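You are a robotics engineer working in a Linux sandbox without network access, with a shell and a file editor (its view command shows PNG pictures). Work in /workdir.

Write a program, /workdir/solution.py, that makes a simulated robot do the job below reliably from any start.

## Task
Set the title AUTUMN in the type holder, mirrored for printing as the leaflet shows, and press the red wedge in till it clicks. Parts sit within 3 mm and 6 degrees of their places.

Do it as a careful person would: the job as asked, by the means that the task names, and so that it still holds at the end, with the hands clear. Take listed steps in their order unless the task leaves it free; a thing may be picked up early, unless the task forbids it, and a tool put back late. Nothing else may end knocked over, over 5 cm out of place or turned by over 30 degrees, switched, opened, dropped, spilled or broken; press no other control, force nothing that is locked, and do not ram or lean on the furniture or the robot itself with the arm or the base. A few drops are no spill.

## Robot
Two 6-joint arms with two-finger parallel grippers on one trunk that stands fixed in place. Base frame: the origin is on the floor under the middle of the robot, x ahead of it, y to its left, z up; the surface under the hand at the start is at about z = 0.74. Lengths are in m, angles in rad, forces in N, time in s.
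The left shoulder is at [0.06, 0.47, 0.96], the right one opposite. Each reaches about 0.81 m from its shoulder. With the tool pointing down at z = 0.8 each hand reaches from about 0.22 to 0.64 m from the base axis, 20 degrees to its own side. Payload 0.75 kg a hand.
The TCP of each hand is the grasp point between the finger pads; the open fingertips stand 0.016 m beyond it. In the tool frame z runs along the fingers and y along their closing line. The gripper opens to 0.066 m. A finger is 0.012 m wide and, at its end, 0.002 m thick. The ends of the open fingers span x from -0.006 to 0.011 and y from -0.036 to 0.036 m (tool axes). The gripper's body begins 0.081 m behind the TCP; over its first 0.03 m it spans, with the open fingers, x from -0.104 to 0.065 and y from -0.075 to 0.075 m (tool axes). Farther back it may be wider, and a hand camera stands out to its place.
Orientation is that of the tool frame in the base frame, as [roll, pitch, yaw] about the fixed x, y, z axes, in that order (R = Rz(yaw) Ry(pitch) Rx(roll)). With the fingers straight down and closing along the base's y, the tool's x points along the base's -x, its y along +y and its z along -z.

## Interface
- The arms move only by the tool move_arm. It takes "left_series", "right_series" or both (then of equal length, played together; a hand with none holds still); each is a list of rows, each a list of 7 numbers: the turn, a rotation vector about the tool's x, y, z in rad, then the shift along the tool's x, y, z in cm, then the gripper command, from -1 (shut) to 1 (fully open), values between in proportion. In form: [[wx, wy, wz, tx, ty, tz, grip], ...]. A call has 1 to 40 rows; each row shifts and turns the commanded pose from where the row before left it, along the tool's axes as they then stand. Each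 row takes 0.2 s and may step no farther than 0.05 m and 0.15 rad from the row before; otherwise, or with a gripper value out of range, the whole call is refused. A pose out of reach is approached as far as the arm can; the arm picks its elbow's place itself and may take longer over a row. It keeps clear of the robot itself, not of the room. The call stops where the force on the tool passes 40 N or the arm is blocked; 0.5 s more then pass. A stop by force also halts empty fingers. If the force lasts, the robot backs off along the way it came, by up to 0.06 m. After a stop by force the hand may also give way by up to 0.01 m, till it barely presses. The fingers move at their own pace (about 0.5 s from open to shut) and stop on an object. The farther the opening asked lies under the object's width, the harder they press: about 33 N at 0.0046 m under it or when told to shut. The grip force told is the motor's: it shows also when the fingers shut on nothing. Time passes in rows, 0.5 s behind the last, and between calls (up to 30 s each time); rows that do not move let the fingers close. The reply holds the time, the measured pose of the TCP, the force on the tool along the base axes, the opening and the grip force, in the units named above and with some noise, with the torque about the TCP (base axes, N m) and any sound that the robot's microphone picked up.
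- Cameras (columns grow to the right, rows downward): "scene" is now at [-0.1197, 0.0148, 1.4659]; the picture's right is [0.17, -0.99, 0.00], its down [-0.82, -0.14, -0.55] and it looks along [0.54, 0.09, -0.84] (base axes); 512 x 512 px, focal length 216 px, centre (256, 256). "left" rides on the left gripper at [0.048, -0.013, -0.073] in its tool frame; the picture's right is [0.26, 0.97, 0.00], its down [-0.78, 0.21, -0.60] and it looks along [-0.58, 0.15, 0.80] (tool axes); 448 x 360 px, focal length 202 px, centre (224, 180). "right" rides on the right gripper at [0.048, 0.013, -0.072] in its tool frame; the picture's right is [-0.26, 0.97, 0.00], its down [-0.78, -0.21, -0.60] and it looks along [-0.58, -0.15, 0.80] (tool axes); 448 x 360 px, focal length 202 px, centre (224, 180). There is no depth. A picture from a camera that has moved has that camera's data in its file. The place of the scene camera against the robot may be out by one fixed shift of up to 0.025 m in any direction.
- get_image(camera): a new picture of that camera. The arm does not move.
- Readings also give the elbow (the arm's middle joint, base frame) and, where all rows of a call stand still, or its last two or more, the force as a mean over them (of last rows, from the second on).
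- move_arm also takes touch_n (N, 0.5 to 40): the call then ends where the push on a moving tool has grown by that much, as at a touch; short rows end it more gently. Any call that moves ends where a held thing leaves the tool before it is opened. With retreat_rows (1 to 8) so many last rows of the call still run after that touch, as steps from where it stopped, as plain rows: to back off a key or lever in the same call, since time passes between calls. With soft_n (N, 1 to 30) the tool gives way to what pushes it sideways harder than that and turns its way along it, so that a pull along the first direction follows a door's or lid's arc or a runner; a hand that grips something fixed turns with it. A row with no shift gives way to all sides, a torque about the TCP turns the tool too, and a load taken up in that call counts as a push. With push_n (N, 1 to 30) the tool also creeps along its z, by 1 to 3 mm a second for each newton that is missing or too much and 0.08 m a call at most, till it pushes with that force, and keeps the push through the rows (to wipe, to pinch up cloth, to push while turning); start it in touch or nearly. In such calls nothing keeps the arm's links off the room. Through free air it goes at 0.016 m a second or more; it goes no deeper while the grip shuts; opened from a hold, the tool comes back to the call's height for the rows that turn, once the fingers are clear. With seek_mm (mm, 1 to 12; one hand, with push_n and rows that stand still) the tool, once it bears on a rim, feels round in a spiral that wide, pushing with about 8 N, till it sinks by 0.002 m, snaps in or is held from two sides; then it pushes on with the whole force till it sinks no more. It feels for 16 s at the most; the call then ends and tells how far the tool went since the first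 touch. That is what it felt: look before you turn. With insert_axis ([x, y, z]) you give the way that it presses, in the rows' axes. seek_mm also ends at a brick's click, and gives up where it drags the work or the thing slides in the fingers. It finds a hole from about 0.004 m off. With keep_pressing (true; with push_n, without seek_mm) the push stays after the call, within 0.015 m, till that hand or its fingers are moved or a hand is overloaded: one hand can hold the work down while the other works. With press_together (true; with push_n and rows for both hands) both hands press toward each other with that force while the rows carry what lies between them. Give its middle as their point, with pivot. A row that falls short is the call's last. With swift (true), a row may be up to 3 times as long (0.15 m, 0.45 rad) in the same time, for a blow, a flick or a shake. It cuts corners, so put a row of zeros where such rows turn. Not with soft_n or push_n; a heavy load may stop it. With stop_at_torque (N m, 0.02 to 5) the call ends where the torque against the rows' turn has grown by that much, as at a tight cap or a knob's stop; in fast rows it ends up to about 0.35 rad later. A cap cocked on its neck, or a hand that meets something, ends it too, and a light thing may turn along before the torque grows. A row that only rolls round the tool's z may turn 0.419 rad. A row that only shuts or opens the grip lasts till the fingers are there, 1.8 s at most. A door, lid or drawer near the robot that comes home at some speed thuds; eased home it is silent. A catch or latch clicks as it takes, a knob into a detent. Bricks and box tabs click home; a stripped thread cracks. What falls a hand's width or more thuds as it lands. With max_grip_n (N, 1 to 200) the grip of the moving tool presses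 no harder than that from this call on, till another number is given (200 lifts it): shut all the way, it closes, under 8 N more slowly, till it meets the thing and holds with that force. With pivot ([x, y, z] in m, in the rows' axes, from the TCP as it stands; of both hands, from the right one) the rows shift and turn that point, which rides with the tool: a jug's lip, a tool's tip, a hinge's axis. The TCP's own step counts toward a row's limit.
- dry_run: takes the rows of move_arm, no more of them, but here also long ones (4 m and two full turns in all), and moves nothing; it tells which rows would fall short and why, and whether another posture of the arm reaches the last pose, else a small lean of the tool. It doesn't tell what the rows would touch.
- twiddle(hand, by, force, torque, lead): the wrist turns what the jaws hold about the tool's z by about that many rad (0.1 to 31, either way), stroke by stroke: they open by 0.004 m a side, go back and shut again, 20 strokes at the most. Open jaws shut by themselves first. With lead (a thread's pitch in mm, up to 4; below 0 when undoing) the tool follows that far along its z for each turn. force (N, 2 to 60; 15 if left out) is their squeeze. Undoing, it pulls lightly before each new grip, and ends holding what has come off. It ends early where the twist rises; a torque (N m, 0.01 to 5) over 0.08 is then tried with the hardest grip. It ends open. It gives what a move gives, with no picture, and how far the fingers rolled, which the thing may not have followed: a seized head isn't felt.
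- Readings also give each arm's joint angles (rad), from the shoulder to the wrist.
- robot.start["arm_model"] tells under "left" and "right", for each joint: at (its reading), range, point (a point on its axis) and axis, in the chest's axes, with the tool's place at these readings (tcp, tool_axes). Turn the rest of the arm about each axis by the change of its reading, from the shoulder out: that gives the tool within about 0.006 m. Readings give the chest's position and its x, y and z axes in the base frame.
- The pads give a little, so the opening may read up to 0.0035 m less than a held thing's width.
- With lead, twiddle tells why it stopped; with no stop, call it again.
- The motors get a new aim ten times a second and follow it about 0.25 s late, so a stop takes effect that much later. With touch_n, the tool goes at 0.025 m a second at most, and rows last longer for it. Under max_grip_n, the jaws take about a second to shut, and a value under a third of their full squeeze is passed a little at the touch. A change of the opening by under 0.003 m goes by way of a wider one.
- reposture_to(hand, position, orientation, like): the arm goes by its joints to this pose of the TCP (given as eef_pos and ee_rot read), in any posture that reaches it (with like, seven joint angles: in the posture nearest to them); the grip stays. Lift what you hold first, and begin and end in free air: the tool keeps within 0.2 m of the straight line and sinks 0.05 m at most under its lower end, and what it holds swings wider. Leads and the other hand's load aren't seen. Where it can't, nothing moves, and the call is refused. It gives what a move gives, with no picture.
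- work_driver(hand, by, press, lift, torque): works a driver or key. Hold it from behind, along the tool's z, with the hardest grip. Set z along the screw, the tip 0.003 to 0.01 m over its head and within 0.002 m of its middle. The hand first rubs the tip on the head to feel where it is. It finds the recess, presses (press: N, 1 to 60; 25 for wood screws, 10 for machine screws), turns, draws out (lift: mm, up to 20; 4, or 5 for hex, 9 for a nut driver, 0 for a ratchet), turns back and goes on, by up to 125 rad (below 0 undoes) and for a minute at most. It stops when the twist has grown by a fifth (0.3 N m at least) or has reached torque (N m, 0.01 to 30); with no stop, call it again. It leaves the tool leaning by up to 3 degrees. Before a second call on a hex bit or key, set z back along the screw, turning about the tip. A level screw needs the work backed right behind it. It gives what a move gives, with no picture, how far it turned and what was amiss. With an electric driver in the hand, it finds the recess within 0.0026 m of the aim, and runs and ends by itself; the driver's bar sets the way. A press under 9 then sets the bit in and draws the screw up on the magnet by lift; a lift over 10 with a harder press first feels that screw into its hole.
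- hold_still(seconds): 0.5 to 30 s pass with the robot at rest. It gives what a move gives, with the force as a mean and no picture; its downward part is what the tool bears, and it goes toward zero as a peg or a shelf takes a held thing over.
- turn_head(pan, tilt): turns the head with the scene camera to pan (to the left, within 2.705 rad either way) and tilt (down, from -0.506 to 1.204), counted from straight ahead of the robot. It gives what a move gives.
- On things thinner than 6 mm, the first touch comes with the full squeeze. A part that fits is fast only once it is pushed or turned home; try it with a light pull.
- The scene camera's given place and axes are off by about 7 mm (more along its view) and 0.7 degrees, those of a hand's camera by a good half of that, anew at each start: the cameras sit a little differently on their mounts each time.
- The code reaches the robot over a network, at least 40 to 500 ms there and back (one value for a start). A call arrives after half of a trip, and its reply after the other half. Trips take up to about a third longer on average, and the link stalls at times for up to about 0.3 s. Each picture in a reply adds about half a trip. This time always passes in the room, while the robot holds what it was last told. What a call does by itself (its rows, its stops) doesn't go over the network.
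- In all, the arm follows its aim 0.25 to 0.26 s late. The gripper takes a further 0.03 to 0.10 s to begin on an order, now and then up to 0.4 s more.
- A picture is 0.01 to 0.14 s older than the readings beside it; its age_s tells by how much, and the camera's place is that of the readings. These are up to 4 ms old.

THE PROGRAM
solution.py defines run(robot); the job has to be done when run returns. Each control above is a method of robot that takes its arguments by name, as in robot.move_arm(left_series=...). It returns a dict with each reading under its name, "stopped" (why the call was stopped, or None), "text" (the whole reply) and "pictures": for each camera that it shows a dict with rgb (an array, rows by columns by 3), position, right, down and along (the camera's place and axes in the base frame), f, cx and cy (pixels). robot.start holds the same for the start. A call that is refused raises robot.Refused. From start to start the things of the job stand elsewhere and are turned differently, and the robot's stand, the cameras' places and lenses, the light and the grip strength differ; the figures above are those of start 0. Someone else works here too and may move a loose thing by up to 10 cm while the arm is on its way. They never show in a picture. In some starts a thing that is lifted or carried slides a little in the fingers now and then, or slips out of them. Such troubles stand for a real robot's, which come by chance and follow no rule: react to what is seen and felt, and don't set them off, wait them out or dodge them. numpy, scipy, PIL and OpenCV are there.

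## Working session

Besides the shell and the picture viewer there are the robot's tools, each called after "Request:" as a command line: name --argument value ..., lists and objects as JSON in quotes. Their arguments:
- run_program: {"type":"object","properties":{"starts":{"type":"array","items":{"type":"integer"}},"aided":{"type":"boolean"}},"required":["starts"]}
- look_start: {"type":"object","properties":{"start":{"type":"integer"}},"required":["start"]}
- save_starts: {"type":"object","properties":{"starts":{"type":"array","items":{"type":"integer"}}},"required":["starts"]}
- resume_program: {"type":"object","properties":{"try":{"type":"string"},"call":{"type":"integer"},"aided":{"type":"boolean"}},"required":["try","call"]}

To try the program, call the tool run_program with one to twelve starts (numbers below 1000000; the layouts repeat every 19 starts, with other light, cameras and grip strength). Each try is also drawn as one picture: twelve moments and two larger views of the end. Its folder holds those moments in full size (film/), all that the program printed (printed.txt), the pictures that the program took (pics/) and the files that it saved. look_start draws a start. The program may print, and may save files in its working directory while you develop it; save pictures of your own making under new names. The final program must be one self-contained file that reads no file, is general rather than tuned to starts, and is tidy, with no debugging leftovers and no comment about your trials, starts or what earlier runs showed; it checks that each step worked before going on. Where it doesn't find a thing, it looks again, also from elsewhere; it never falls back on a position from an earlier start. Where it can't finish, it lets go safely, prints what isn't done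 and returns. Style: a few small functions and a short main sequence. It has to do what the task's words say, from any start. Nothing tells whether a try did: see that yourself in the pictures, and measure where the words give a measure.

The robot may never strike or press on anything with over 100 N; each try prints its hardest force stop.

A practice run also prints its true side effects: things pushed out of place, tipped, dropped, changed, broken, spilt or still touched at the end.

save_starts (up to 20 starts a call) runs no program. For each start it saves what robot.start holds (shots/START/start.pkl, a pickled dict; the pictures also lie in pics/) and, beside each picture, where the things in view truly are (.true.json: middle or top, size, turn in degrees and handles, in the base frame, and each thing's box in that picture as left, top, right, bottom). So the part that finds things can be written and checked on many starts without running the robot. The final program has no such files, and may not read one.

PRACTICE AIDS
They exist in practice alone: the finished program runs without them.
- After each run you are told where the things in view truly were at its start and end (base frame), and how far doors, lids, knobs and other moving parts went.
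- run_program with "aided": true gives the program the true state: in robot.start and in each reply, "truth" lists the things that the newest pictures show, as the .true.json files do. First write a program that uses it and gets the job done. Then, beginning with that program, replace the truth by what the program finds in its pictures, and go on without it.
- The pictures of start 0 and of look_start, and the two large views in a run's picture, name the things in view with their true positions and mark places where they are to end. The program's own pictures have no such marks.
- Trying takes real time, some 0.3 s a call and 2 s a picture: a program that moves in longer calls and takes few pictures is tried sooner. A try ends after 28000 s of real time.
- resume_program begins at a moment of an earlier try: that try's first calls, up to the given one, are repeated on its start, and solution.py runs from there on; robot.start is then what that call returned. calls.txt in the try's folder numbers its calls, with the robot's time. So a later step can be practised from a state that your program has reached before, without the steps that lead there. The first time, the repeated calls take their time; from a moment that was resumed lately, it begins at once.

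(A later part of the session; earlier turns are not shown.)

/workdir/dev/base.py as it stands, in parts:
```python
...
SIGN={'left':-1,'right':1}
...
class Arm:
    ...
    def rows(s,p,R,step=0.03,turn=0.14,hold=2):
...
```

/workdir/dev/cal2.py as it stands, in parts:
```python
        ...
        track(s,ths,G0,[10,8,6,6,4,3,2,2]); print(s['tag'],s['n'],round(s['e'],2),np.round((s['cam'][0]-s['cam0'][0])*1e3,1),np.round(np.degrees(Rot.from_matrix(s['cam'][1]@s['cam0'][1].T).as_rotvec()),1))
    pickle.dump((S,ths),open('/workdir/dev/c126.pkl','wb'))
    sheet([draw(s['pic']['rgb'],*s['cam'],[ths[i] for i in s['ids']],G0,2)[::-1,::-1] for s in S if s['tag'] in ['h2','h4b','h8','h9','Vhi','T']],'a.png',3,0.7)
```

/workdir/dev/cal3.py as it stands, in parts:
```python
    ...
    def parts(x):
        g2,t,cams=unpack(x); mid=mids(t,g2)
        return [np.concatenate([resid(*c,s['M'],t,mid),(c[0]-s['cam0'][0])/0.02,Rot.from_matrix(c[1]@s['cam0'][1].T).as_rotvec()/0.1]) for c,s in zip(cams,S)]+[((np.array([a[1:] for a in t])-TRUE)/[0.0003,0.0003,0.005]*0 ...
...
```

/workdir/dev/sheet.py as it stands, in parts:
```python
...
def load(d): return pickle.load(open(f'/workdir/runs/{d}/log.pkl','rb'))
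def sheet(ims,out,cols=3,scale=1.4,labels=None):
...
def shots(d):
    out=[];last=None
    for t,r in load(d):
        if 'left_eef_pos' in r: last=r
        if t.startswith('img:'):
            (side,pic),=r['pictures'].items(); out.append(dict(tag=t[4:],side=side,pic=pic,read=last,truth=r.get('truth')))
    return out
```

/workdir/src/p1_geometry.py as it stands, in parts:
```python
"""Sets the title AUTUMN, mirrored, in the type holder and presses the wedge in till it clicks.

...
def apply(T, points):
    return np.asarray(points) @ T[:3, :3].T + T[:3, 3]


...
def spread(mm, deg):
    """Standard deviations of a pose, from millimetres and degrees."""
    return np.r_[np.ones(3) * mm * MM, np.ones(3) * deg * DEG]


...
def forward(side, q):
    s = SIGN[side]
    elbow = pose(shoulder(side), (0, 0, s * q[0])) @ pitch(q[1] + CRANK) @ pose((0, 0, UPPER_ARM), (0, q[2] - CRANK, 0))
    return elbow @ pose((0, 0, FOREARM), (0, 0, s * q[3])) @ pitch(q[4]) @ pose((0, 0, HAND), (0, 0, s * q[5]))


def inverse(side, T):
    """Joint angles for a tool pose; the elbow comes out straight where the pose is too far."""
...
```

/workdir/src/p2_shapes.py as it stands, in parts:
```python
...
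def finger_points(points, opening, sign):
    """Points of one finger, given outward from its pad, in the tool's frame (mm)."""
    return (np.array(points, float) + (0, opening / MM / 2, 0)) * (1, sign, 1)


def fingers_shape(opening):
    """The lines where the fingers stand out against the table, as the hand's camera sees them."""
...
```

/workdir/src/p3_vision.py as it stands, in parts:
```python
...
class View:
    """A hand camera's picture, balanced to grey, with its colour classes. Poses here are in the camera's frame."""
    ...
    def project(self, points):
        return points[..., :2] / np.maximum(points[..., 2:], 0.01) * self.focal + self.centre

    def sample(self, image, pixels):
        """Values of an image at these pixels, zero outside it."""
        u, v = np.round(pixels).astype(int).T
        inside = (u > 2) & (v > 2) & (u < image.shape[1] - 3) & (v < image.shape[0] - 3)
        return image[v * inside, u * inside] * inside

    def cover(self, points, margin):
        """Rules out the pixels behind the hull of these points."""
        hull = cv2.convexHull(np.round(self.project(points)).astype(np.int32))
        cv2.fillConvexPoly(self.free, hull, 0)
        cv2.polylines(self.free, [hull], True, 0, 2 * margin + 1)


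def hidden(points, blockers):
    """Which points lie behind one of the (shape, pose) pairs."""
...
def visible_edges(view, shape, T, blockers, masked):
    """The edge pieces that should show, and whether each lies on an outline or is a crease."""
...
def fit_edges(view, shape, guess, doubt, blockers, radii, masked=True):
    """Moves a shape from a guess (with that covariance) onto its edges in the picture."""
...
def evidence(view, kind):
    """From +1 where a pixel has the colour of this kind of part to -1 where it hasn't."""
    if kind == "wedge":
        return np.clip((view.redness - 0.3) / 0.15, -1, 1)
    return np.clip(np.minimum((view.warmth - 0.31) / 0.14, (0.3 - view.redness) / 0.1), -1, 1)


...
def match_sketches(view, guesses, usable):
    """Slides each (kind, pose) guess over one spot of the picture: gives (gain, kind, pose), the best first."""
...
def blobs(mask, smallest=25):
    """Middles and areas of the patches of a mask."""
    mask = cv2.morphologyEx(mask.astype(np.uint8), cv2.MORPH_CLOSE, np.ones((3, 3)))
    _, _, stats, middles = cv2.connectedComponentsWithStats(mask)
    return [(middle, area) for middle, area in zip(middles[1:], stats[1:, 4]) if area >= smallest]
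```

```bash
cd /workdir/src
cat > p4_belief.py <<'E'
# ---------------------------------------------------------------- what is known

class Belief:
    """A Kalman filter over small errors; each user owns some of its columns."""

    def __init__(self):
        self.x, self.P = np.zeros(0), np.zeros((0, 0))

    def add(self, sigma):
        cols = np.arange(len(sigma)) + len(self.x)
        self.x, self.P = np.pad(self.x, (0, len(sigma))), np.pad(self.P, (0, len(sigma)))
        self.blur(cols, sigma)
        return cols

    def blur(self, cols, sigma, keep=1.0):
        """Keeps that share of these errors and adds new doubt to them."""
        self.x[cols] *= keep
        self.P[cols] *= keep
        self.P[:, cols] *= keep
        self.P[cols, cols] += np.square(sigma)

    def expect(self, predict, cols):
        """A predicted pose, its slope in the errors, and its covariance."""
        T, slope = predict(), np.zeros((6, len(self.x)))
        for col in cols:
            self.x[col] += 1e-3
            slope[:, col] = gap(T, predict()) / 1e-3
            self.x[col] -= 1e-3
        return T, slope, slope @ self.P @ slope.T

    def absorb(self, predict, cols, fit, sigma, gate=30):
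        """Takes in a fitted pose, unless it is too far from the predicted one."""
        T, slope, doubt = self.expect(predict, cols)
        surprise = fit.rows @ gap(T, fit.pose) + fit.misses
        weight = inv(fit.rows @ (doubt + np.diag(sigma ** 2)) @ fit.rows.T + np.eye(6))
        if surprise @ weight @ surprise > gate:
            return False
        link = self.P @ (fit.rows @ slope).T
        self.x += link @ weight @ surprise
        self.P -= link @ weight @ link.T
        self.P = (self.P + self.P.T) / 2
        return True


LYING = spread((6, 6, 0.1), (0.1, 0.1, 8))


class Thing:
    """The holder or a part. It rides with its parent: an arm, the holder, or nothing."""

    def __init__(self, belief, kind, T):
        self.belief, self.kind, self.own = belief, kind, belief.add(np.zeros(6))
        self.clarity, self.seen = 0, False
        self.put(T, LYING)

    @property
    def shape(self):
        return SHAPES[self.kind]

    @property
    def cols(self):
        return np.r_[self.own, self.parent.cols] if self.parent else self.own

    def put(self, T, sigma, parent=None):
        self.base, self.parent = T, parent
        self.belief.blur(self.own, sigma, keep=0)

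    def local(self):
        error = self.belief.x[self.own]
        T = pose(turn=error[3:]) @ self.base
        T[:3, 3] = self.base[:3, 3] + error[:3]
        return T

    def pose(self):
        return self.parent.pose() @ self.local() if self.parent else self.local()


E
cat > p5_arm.py <<'E'
# ---------------------------------------------------------------- an arm

WOBBLE = spread(1.0, 0.5)


def camera_mount(side):
    s = SIGN[side]
    T = pose((0.0483, 0.013 * s, -0.0724))
    T[:3, :3] = Rotation.from_matrix([[-0.2558 * s, -0.776, -0.5767], [0.9667, -0.2053 * s, -0.1526 * s], [0, -0.5965, 0.8026]]).as_matrix()
    return T


class Arm:
    def __init__(self, robot, side, belief):
        self.robot, self.side, self.belief = robot, side, belief
        self.cols = belief.add(np.r_[np.full(6, 1.5 * DEG), spread(5, 0.1), spread(3, 2), WOBBLE])
        self.mount_cols = belief.add(spread(3.5, 0.5))
        self.nominal_mount = camera_mount(side)
        self.q = None
        self.read(robot.start)

    def read(self, reply):
        """Takes the motors' angles and the opening from a reply."""
        T = pose(reply[self.side + "_eef_pos"], Rotation.from_euler("xyz", reply[self.side + "_ee_rot"]).as_rotvec())
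        q = inverse(self.side, T)
        if self.q is not None:
            keep = np.exp(-norm(q - self.q) / 0.7)
            self.belief.blur(self.cols[-6:], WOBBLE * np.sqrt(1 - keep ** 2) + spread(0.05, 0.02), keep)
        self.q, self.opening = q, reply[self.side + "_grip_width"]

    def pose(self, q=None):
        """Where the tool truly is at these motor angles."""
        e = self.belief.x[self.cols]
        tool = forward(self.side, (self.q if q is None else q) + e[:6])
        return pose(e[6:9], e[9:12]) @ tool @ pose(e[12:15] + e[18:21], e[15:18] + e[21:24])

    def mount(self):
        e = self.belief.x[self.mount_cols]
        return self.nominal_mount @ pose(e[:3], e[3:])

    def camera(self):
        return self.pose() @ self.mount()


E
cat > p6_world.py <<'E'
# ---------------------------------------------------------------- the things on the table

FINGER_HULL = [*FINGER_BACK, *FINGER_FRONT, (-3, 0, 16), (7, 0, 16), (-26, 6.5, -50), (16, 18, -26), (10, 70, -26), (-26, 70, -50)]
GOOD_MATCH = 0.6


class World:
    def __init__(self, robot):
        self.belief = Belief()
        self.arms = [Arm(robot, side, self.belief) for side in SIGN]
        self.holder, self.parts = None, []

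    def things(self):
        return self.parts + [self.holder] * (self.holder is not None)

    def observation(self, arm, thing):
        """How a thing's pose in the arm's camera follows from the errors, and from which."""
        return lambda: inv(arm.camera()) @ thing.pose(), np.unique(np.r_[arm.cols, arm.mount_cols, thing.cols])

    def blockers(self, arm, but=None):
        return [(thing.shape, inv(arm.camera()) @ thing.pose()) for thing in self.things() if thing is not but]

    def absorb(self, arm, thing, fit):
        far = norm(fit.pose[:3, 3])
        return self.belief.absorb(*self.observation(arm, thing), fit, spread(0.1 + 2 * far, 0.15 if thing is self.holder else 0.7))

    def study(self, arm, picture):
        """Brings all that is known up to date with a picture from this arm's camera."""
        view = View(picture)
        self.measure_fingers(view, arm)
        for thing in self.things():
            thing.seen = False
        if not (self.holder and self.follow(view, arm, self.holder)):
            self.find_holder(view, arm)
        for part in self.parts:
            self.follow(view, arm, part)
        self.find_parts(view, arm)
        return view

    def measure_fingers(self, view, arm):
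        """Finds how the camera sits against the empty fingers, and masks them."""
        observation = lambda: inv(arm.mount()), arm.mount_cols
        guess, _, doubt = self.belief.expect(*observation)
        if np.trace(doubt[:3, :3]) > (0.3 * MM) ** 2 and not any(part.parent is arm for part in self.parts):
            fit = fit_edges(view, fingers_shape(arm.opening), guess, doubt + np.diag(spread(0.3, 0.1) ** 2), [], (14, 10, 6, 3, 2, 2))
            if fit.matched > GOOD_MATCH:
                self.belief.absorb(*observation, fit, spread(0.25, 0.1))
        for s in (-1, 1):
            view.cover(apply(inv(arm.mount()), finger_points(FINGER_HULL, arm.opening, s) * MM), 3)

    def follow(self, view, arm, thing):
        """Measures a known thing near where it is expected."""
        if not view.sample(np.ones_like(view.free), view.project(apply(inv(arm.camera()) @ thing.pose(), thing.shape.corners))).any():
            return False
        guess, _, doubt = self.belief.expect(*self.observation(arm, thing))
        if np.trace(doubt[:3, :3]) > (10 * MM) ** 2:
            return False
        fit = self.best_fit(view, thing.kind, guess, doubt, self.blockers(arm, thing), thing.parent is not arm)
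        thing.seen = fit.matched > GOOD_MATCH and fit.count > 20 and self.absorb(arm, thing, fit)
        thing.fit = fit
        return thing.seen

    def best_fit(self, view, kind, guess, doubt, blockers, masked=True):
        """Fits from the guess and, unless that is plainly right, from beside it: parallel edges can mislead."""
        doubt, fits = doubt + np.diag(spread(0.7, 0.5) ** 2), []
        for shift in ((0, 0), (0, 3), (0, -3), (3, 0), (-3, 0)):
            start = guess @ pose((shift[0] * MM, shift[1] * MM, 0))
            fits.append(fit_edges(view, SHAPES[kind], start, doubt, blockers, (5, 4, 3, 2, 2), masked))
            if fits[-1].matched > 0.8 or fits[0].count < 15:
                break
        return max(fits, key=lambda fit: fit.matched)

    def on_level(self, view, arm, pixel, height):
        """The point at that height over the table that a pixel shows; None if that is no place for work."""
        camera = arm.camera()
        ray = camera[:3, :3] @ np.r_[(pixel - view.centre) / view.focal, 1]
        point = camera[:3, 3] + ray * (TABLE + height - camera[2, 3]) / ray[2]
        return point if ray[2] < -0.5 * norm(ray) and 0.15 < point[0] < 0.7 and abs(point[1]) < 0.5 else None

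    def find_holder(self, view, arm):
        """Looks for a red and a brass stop at the holder's length from each other."""
        ends = [[self.on_level(view, arm, middle, 0.021) for middle, _ in blobs(mask * view.free)]
                for mask in (view.redness > 0.35, (view.redness < -0.07) & (view.warmth > 0.4))]
        for red, brass in itertools.product(*ends):
            if red is None or brass is None or abs(norm(brass - red) / ((STOP + END) * MM) - 1) > 0.2:
                continue
            eye = arm.camera()[:3, 3]
            middle = eye + ((red + brass) / 2 - eye) * (STOP + END) * MM / norm(brass - red)
            guess = pose(middle - (0, 0, 0.021)) @ yaw(np.arctan2(*(brass - red)[1::-1]))
            fit = self.best_fit(view, "holder", inv(arm.camera()) @ guess, np.diag(spread(5, 4) ** 2), [])
            if fit.matched > GOOD_MATCH and fit.count > 60:
                self.holder = self.holder or Thing(self.belief, "holder", guess)
                self.holder.fit = fit
                self.holder.seen = self.absorb(arm, self.holder, fit) or self.settle(arm, self.holder, fit)
                return

    def settle(self, arm, thing, fit):
        """Takes a thing as lying on the table where a fit shows it."""
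        T = arm.camera() @ fit.pose
        thing.put(pose((T[0, 3], T[1, 3], TABLE)) @ yaw(np.arctan2(T[1, 0], T[0, 0])), LYING)
        return self.absorb(arm, thing, fit)

    def unexplained(self, view, arm, things):
        """The free pixels that none of these things covers."""
        free, view.free = view.free, view.free.copy()
        for thing in things:
            view.cover(apply(inv(arm.camera()) @ thing.pose(), thing.shape.corners), 2)
        usable, view.free = view.free, free
        return usable

    def find_parts(self, view, arm):
        """Reads the wooden and red patches that no known thing accounts for, and forgets parts that are gone."""
        for kinds, high in ((list(GLYPHS), 0.015), (["wedge"], 0.012)):
            known = [thing for thing in self.things() if thing.parent or thing is self.holder
                     or thing.seen and thing.clarity > 0.75 * self.clarity(view, inv(arm.camera()) @ thing.pose())]
            usable = self.unexplained(view, arm, known)
            for middle, area in blobs((evidence(view, kinds[0]) > 0) * usable):
                point = self.on_level(view, arm, middle, high)
                if point is not None:
                    point[2] = TABLE
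                    size = area / (MM * self.clarity(view, inv(arm.camera()) @ pose(point))) ** 2
                    if 200 < size < 2200:
                        self.read_part(view, arm, kinds, point, usable)
        for part in list(self.parts):
            if not part.seen and not part.parent and self.is_gone(view, arm, part):
                self.parts.remove(part)

    @staticmethod
    def clarity(view, T):
        """Pixels per metre at a pose."""
        return view.focal / max(T[2, 3], 0.01)

    def read_part(self, view, arm, kinds, point, usable):
        to_camera = inv(arm.camera())
        guesses = [(kind, to_camera @ pose(point) @ yaw(angle * DEG)) for kind in kinds for angle in range(0, 360, 10)]
        blockers = [(thing.shape, to_camera @ thing.pose()) for thing in self.things() if thing.seen and norm(thing.pose()[:3, 3] - point) > 0.02]
        fits = [(kind, fit_edges(view, SHAPES[kind], T, np.diag(spread(3, (2, 2, 5)) ** 2), blockers, (3, 2, 2)))
                for _, kind, T in match_sketches(view, guesses, usable)[:4]]
        gain, kind, T = match_sketches(view, [(kind, fit.pose) for kind, fit in fits], usable)[0]
        fit = fit_edges(view, SHAPES[kind], T, np.diag(spread(3, 2) ** 2), blockers, (2, 2, 2))
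        corners = view.project(apply(fit.pose, SHAPES[kind].corners))
        self.note = (kind, fit, gain, view.sample(view.free, corners).mean())
        if fit.matched < 0.7 or view.sample(view.free, corners).mean() < 0.7:
            return
        place = (arm.camera() @ fit.pose)[:3, 3]
        near = [part for part in self.parts if not part.parent and (part.kind == "wedge") == (kind == "wedge")
                and norm(part.pose()[:2, 3] - place[:2]) < 0.025]
        part = near[0] if near else Thing(self.belief, kind, arm.camera() @ fit.pose)
        if near and part.kind == kind and (part.seen or self.absorb(arm, part, fit)) and abs(gap(part.pose(), arm.camera() @ fit.pose)[5]) < 0.3:
            part.seen = True
        elif self.clarity(view, fit.pose) > 0.75 * part.clarity or not part.seen:
            part.kind, part.clarity = kind, 0
            part.seen = self.settle(arm, part, fit)
        part.fit = fit
        part.clarity = max(part.clarity, self.clarity(view, fit.pose))
        if not near and part.seen:
            self.parts.append(part)

    def is_gone(self, view, arm, part):
        """Whether the place of a part is in plain view and shows nothing of its colour."""
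        points = apply(inv(arm.camera()) @ part.pose(), (part.shape.corners * 3 + part.shape.corners.mean(0)) / 4)
        pixels = view.project(points)
        in_view = (view.sample(view.free, pixels) > 0) & ~hidden(points, self.blockers(arm, part))
        return in_view.all() and points[:, 2].max() < 0.3 and (view.sample(evidence(view, part.kind), pixels) > 0).mean() < 0.2


E
cat > ../dev/lib.py <<'E'
import sys,glob,pickle,time
sys.path.insert(0,'/workdir/dev')
from sheet import *
for f in sorted(glob.glob('/workdir/src/p*.py')): exec(compile(open(f).read(),f,'exec'))
np.set_printoptions(suppress=True,linewidth=200,precision=3)
class FakeRobot:
    def __init__(s,start): s.start=start
def draw(w,arm,view,rgb,s=2):
    o=cv2.resize(np.ascontiguousarray((255*(rgb/255.)**0.7).astype(np.uint8)),None,fx=s,fy=s,interpolation=cv2.INTER_CUBIC)
    c,_=cv2.findContours(cv2.resize(view.free,None,fx=s,fy=s,interpolation=0),cv2.RETR_LIST,cv2.CHAIN_APPROX_SIMPLE); cv2.drawContours(o,c,-1,(0,0,255),1)
    for t in w.things():
        T=inv(arm.camera())@t.pose()
        e,ol=visible_edges(view,t.shape,T,w.blockers(arm,t),t.parent is not arm)
        for p in view.project(apply(T,e[:,:2].mean(1))): cv2.circle(o,tuple(int(x) for x in ((p+.5)*s-.5)*16),16,(0,255,0) if t.seen else (255,0,255),-1,cv2.LINE_AA,4)
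        if len(e):
            p=view.project(T[:3,3])*s; f=getattr(t,'fit',None)
            cv2.putText(o,t.kind+(' %.2f'%f.matched if f else ''),(int(p[0])+20,int(p[1])-20),0,0.6,(255,255,0),2)
    return o
def report(w,truth):
    for t in w.things():
        T=t.pose(); nm='type holder' if t.kind=='holder' else 'locking wedge' if t.kind=='wedge' else f'letter-{t.kind.lower()} type block'
        c=[x for x in truth if x['name']==nm]
        if not c: print('  ',t.kind,T[:3,3],'not in truth'); continue
        c=min(c,key=lambda x:norm(T[:2,3]-x['centre'][:2])); a=(np.degrees(np.arctan2(T[1,0],T[0,0]))-c['yaw']+180)%360-180
        print('  ',t.kind,T[:3,3],'err mm',((T[:2,3]-c['centre'][:2])*1e3).round(1),'deg %.1f'%a,'clar %d'%t.clarity)
E
cat > ../dev/rep1.py <<'E'
from lib import *
run=sys.argv[1]; L=load(run); start=[r for t,r in L if 'left_eef_pos' in r][0]
w=World(FakeRobot(start)); ims=[];labels=[];TR={}
for s in shots(run):
    if s['side']=='scene' or s['tag'] in('see','see2','w4','w3','w2'): continue
    arm=w.arms[s['side']=='right']; arm.read(s['read']); t0=time.time()
    view=w.study(arm,s['pic'])
    print(s['tag'],'%.2fs'%(time.time()-t0),' '.join('%s%s%.2f/%d'%(t.kind,'+' if t.seen else '-',t.fit.matched,t.fit.count) for t in w.things() if hasattr(t,'fit')),'wob',(w.belief.x[arm.cols[-6:]]/spread(1,1)).round(1))
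    ims.append(draw(w,arm,view,s['pic']['rgb']));labels.append(s['tag'])
    for t in w.things():
        if hasattr(t,'fit'): del t.fit
    for x in s['truth']: TR[x['name']+str(x['centre'][1]>0 and x['name'][7]=='u' )+str(x['centre'] if x['name'][7]=='u' else '')]=x
report(w,list(TR.values()))
for a in w.arms:
    e=w.belief.x[a.cols]; print(a.side,'joints',e[:6]/DEG,'base',e[6:12]/spread(1,1),'tool',e[12:18]/spread(1,1),'mount',w.belief.x[a.mount_cols]/spread(1,1))
k=int(sys.argv[2]) if len(sys.argv)>2 else 0
sheet(ims[k:k+6],'a.png',3,0.7,labels[k:k+6])
E
cd ../dev; python rep1.py 008_start58
```

```text
l0 1.07s A+0.95/65 N+0.93/86 V+0.94/62 wedge+0.90/31 wob [ 0.   0.  -0.   0.1 -0.1  0. ]
l1 1.62s N-0.40/10 V+0.95/60 wedge+1.00/24 V+0.71/62 holder+0.93/207 wob [-0.2 -0.3 -0.1  0.1  0.1  0. ]
l2 0.44s A+0.94/69 N+0.92/86 V+0.98/60 wedge+1.00/28 V+0.96/26 holder+0.95/191 wob [-0.1 -0.1 -0.1  0.   0.2  0.1]
l3 0.28s A+0.97/65 N-0.00/0 V-0.00/0 wedge-0.00/0 V-0.00/0 holder+0.84/112 wob [-0.1  0.  -0.2 -0.   0.2  0. ]
l4 0.60s A+0.96/77 N-1.00/18 V+0.97/34 wedge+1.00/24 W+0.97/73 holder+0.98/121 wob [-0.  -0.1 -0.4  0.1  0.2  0. ]
l5 0.12s A+0.95/64 N+0.94/86 V-1.00/12 wedge+1.00/28 W+0.91/44 holder+0.96/95 wob [ 0.1 -0.1 -0.2 -0.1  0.2 -0.1]
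l6 0.09s A+0.91/77 N+0.95/86 wedge+1.00/24 holder+0.96/108 wob [ 0.  -0.2  0.1 -0.   0.1 -0.1]
l7 0.59s A+0.99/68 N+0.91/86 V+1.00/50 wedge+0.97/31 holder+0.96/122 wob [ 0.3 -0.3 -0.3 -0.1  0.1 -0. ]
l8 0.51s A+0.94/35 N+0.97/86 V+0.90/42 wedge+0.61/28 holder+0.95/98 wob [ 0.4 -0.4 -0.1 -0.  -0.1 -0.1]
l9 0.84s A-0.00/0 N+0.95/86 V+0.98/59 wedge+0.81/31 holder+0.94/88 wob [ 0.4 -0.3  0.  -0.1 -0.  -0. ]
l10 0.38s A+0.95/77 N-1.00/10 V+0.98/60 wedge+0.70/23 V-1.00/8 W+0.97/31 M+0.90/98 holder+0.88/182 wob [ 0.5 -0.  -0.4 -0.1 -0.  -0.2]
l11 0.67s A+0.92/53 N+0.91/86 V+0.96/51 wedge+0.81/31 W+0.97/30 holder-1.00/12 wob [ 0.  -0.3  0.  -0.1 -0.2  0. ]
l12 0.73s A+0.95/77 N-1.00/18 V+0.95/62 wedge+1.00/28 W+0.96/93 holder-0.82/17 wob [-0.1  0.1 -0.3 -0.1  0.1 -0. ]
l13 1.53s V-0.00/0 wedge-0.00/0 T+0.94/72 W+0.95/93 M-0.89/18 holder+0.90/109 wob [-0.1  0.7  0.3 -0.1 -0.3 -0.2]
l14 0.55s A-0.00/0 N+1.00/45 V+0.95/62 wedge+0.85/20 T+0.88/49 W+0.93/55 M-0.00/0 holder+0.93/246 wob [ 0.5  0.3 -0.   0.1 -0.  -0. ]
l15 0.47s A+0.96/77 V-1.00/8 wedge+0.93/28 T-0.00/0 W-0.00/0 M-0.00/0 holder+0.85/183 wob [ 0.   0.2 -0.4  0.2 -0.2  0. ]
r0 1.12s V+0.92/62 wedge+0.87/23 W+0.96/93 wob [ 0.1  0.  -0.   0.  -0.1 -0. ]
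r1 0.14s A+0.88/77 N+0.80/86 V+0.96/50 wedge+1.00/22 W+0.95/81 holder+0.95/172 wob [-0.2  0.3  0.1  0.   0.  -0.1]
r2 0.18s A-0.82/17 N+0.72/72 V+0.84/62 wedge+0.96/23 T+1.00/35 W+0.97/74 holder+0.97/152 wob [ 0.1  0.4 -0.1 -0.1  0.  -0.1]
r3 0.39s N-0.00/0 V-0.00/0 wedge-0.00/0 T-0.00/0 W-0.00/0 M+0.98/88 U+0.99/76 holder+0.80/185 wob [ 0.1 -0.1  0.3  0.1  0.2 -0. ]
r4 0.94s A+0.97/58 N+0.80/86 V+0.98/55 wedge+0.71/31 T-1.00/17 W+0.93/68 holder+0.97/192 wob [-0.1  0.2 -0.2  0.   0.1 -0.1]Traceback (most recent call last):
  File "/workdir/dev/rep1.py", line 12, in <module>
    for x in s['truth']: TR[x['name']+str(x['centre'][1]>0 and x['name'][7]=='u' )+str(x['centre'] if x['name'][7]=='u' else '')]=x
                                                               ~~~~~~~~~^^^
IndexError: string index out of range
```

View /workdir/pics/a.png

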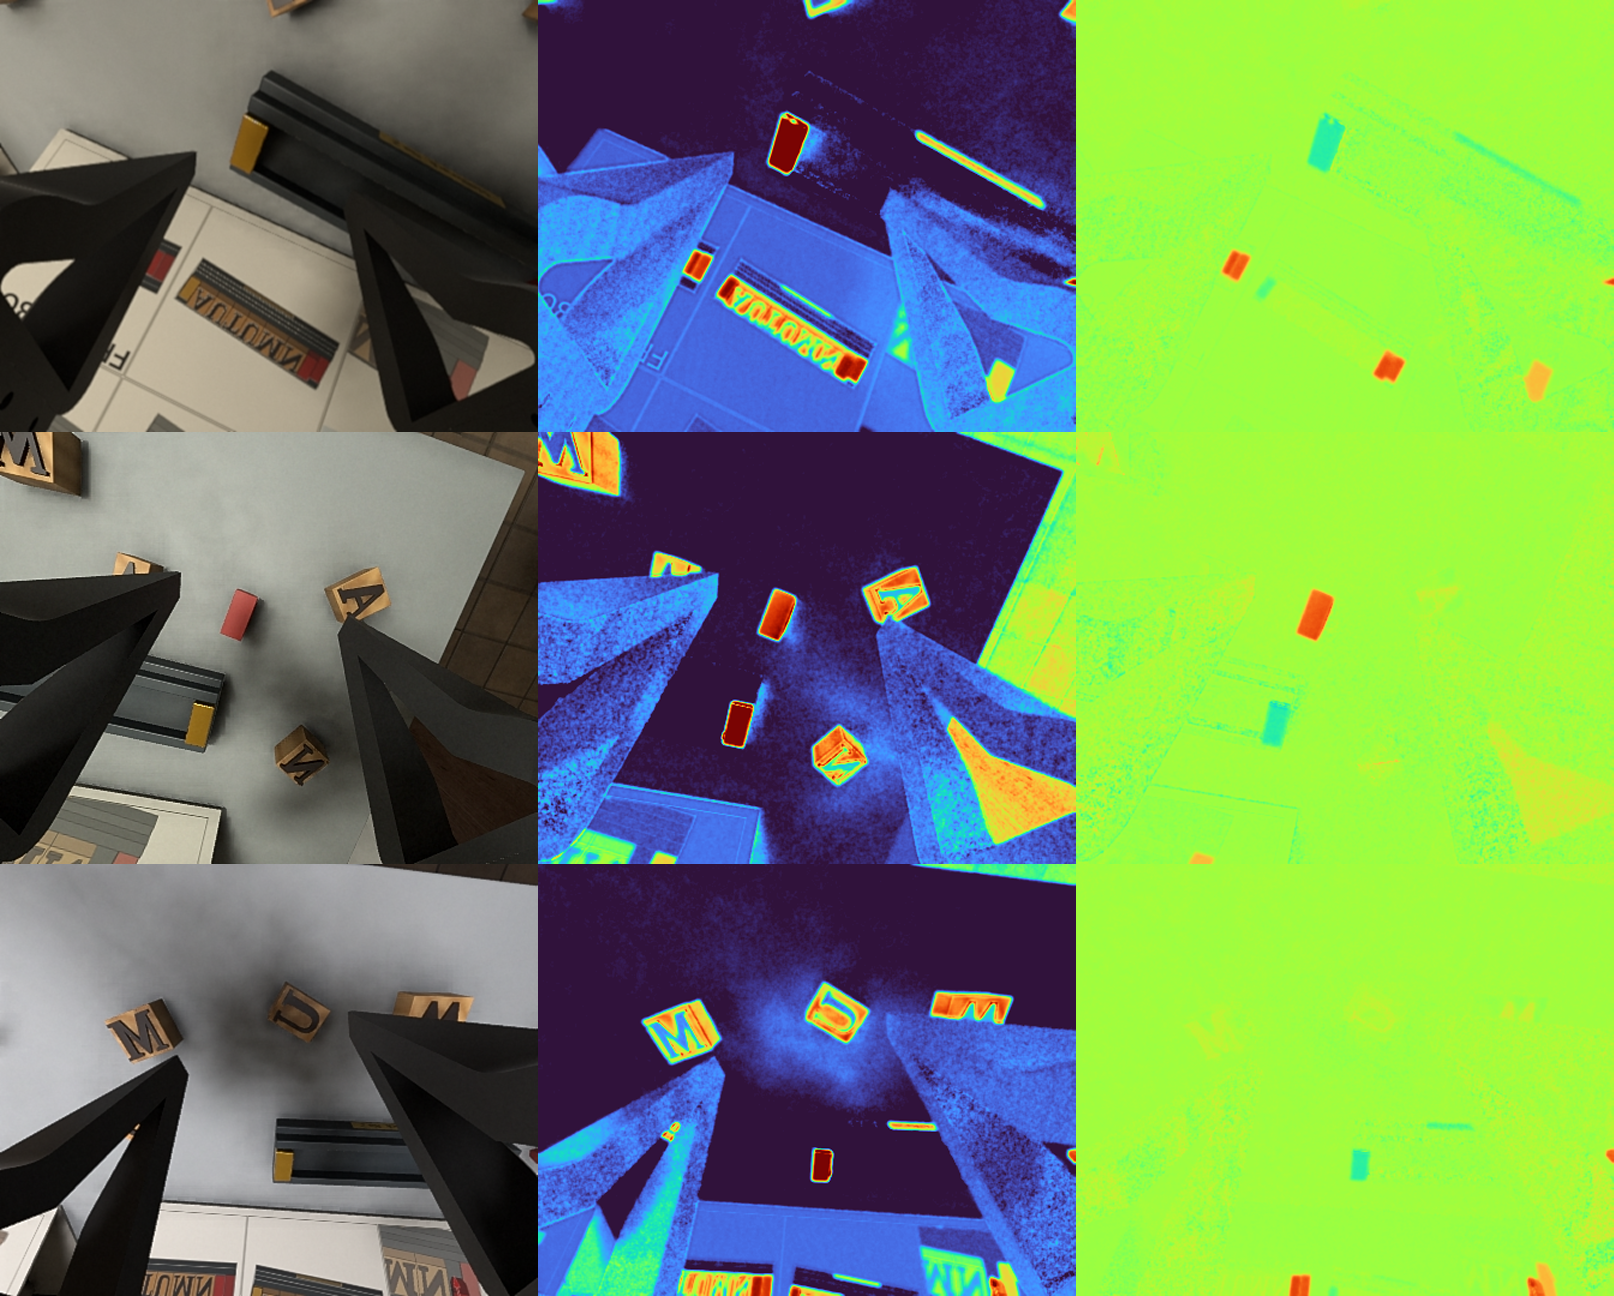

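```bash
cd /workdir/dev; sed -i "s/for x in s\['truth'\]: TR.*/for x in s['truth']: TR[x['name']+str(x['centre'])]=x/" rep1.py; python rep1.py 008_start58 | tail -27
```

```text
r3 0.38s N-0.00/0 V-0.00/0 wedge-0.00/0 T-0.00/0 W-0.00/0 M+0.98/88 U+0.99/76 holder+0.80/185 wob [ 0.1 -0.1  0.3  0.1  0.2 -0. ]
r4 0.93s A+0.97/58 N+0.80/86 V+0.98/55 wedge+0.71/31 T-1.00/17 W+0.93/68 holder+0.97/192 wob [-0.1  0.2 -0.2  0.   0.1 -0.1]
r5 0.15s A-0.00/0 N-0.00/0 V+0.80/46 wedge-0.00/0 T-0.00/0 W+0.98/93 M+0.87/90 U-0.00/0 holder+0.95/175 wob [ 0.1  0.1 -0.2  0.1  0.2 -0. ]
r6 0.41s A+0.93/61 N-0.00/0 V+0.94/62 wedge+0.77/22 T-0.00/0 W+0.97/89 M+1.00/27 U-0.00/0 holder+0.94/145 wob [ 0.1  0.2 -0.4  0.1  0.1 -0. ]
r7 0.68s N-1.00/11 V+1.00/50 wedge-1.00/8 T-0.00/0 W+0.96/93 M-0.00/0 U-0.00/0 holder+0.93/169 wob [-0.3 -0.   0.2  0.2 -0.  -0. ]
r8 0.27s T+0.90/72 W+1.00/31 M+0.90/98 U+0.84/76 holder+1.00/63 wob [-0.3 -0.3 -0.   0.2 -0.1 -0. ]
r9 0.50s T+0.82/34 M+0.95/95 U+0.99/76 holder+0.86/69 wob [-0.6  0.1 -0.3  0.1 -0.3 -0. ]
r10 0.43s V+0.84/45 wedge+0.91/34 T+0.81/67 W-0.00/0 M+0.62/98 U+0.66/70 holder+0.90/230 wob [ 0.2  0.1  0.4  0.  -0.1 -0. ]
r11 0.68s T+1.00/30 W+0.93/83 M+0.97/29 U-0.00/0 U+0.98/52 holder+0.78/36 wob [-0.2  0.4  0.3 -0.1  0.  -0.2]
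r12 0.34s V+0.98/47 wedge+0.83/23 T-0.00/0 W+0.92/93 M+0.78/81 U-0.00/0 U-0.00/0 holder+0.93/155 wob [ 0.5 -0.1  0.3  0.1 -0.   0. ]
r13 0.60s A+0.97/29 N+0.91/86 V+0.97/62 wedge-0.67/9 T-0.00/0 W+0.95/93 M-0.00/0 U-1.00/8 holder+0.93/220 wob [ 0.6  0.2  0.4  0.1 -0.   0.2]
r14 0.26s A+0.88/60 N+1.00/26 V+0.83/54 wedge+0.89/28 W+0.95/64 holder+0.85/27 wob [-0.  -0.4 -0.2  0.1 -0.1 -0. ]
r15 0.13s V-0.00/0 wedge-0.00/0 T+0.94/66 W+0.81/53 M-0.00/0 U+0.86/69 U+0.86/51 holder+0.89/113 wob [0.2 0.2 0.3 0.  0.1 0.1]
leaf 0.08s U+0.94/69 wedge+0.74/23 wob [-0.6 -0.7  0.3 -0.1 -0.3 -0.3]
   A [0.306 0.129 0.74 ] err mm [ 2.9 -1.6] deg -0.6 clar 1202
   N [0.431 0.128 0.74 ] err mm [ 4.2 -3.2] deg -0.3 clar 1214
   V [ 0.333 -0.009  0.74 ] err mm [ 2.3 -4.3] deg -0.3 clar 1210
   wedge [0.336 0.058 0.74 ] err mm [ 3.1 -3.4] deg 179.9 clar 1481
   T [ 0.383 -0.2    0.74 ] err mm [ 2.  -6.5] deg -0.3 clar 1223
   W [ 0.277 -0.072  0.74 ] err mm [ 1.2 -4.6] deg -0.3 clar 1309
   M [ 0.285 -0.209  0.74 ] err mm [ 0.3 -5.9] deg -0.9 clar 935
   U [ 0.385 -0.276  0.74 ] err mm [ 0.8 -7.6] deg -0.6 clar 1113
   U [ 0.437 -0.229  0.74 ] err mm [ 1.8 -6.7] deg -0.8 clar 1402
   wedge [ 0.625 -0.23   0.74 ] err mm [ 292.4 -291.3] deg -146.3 clar 737
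   holder [ 0.411 -0.042  0.741] err mm [ 2.7 -5. ] deg -0.3 clar 0
left joints [-0.54  -0.326  0.26   2.724 -0.079  0.64 ] base [ 4.789 -0.154  2.803  0.002  0.056 -0.013] tool [ 1.325 -0.45   1.072 -0.04  -0.    -1.237] mount [ 1.861  1.758  2.842 -0.36   0.095 -0.316]
right joints [-0.265 -0.467  0.538 -0.    -1.09  -0.426] base [-2.206 -2.959  1.529  0.01   0.028 -0.01 ] tool [ 1.561  0.09   0.652 -0.034 -0.032 -0.787] mount [-0.509  0.408  0.296 -0.191 -0.124  0.195]
```

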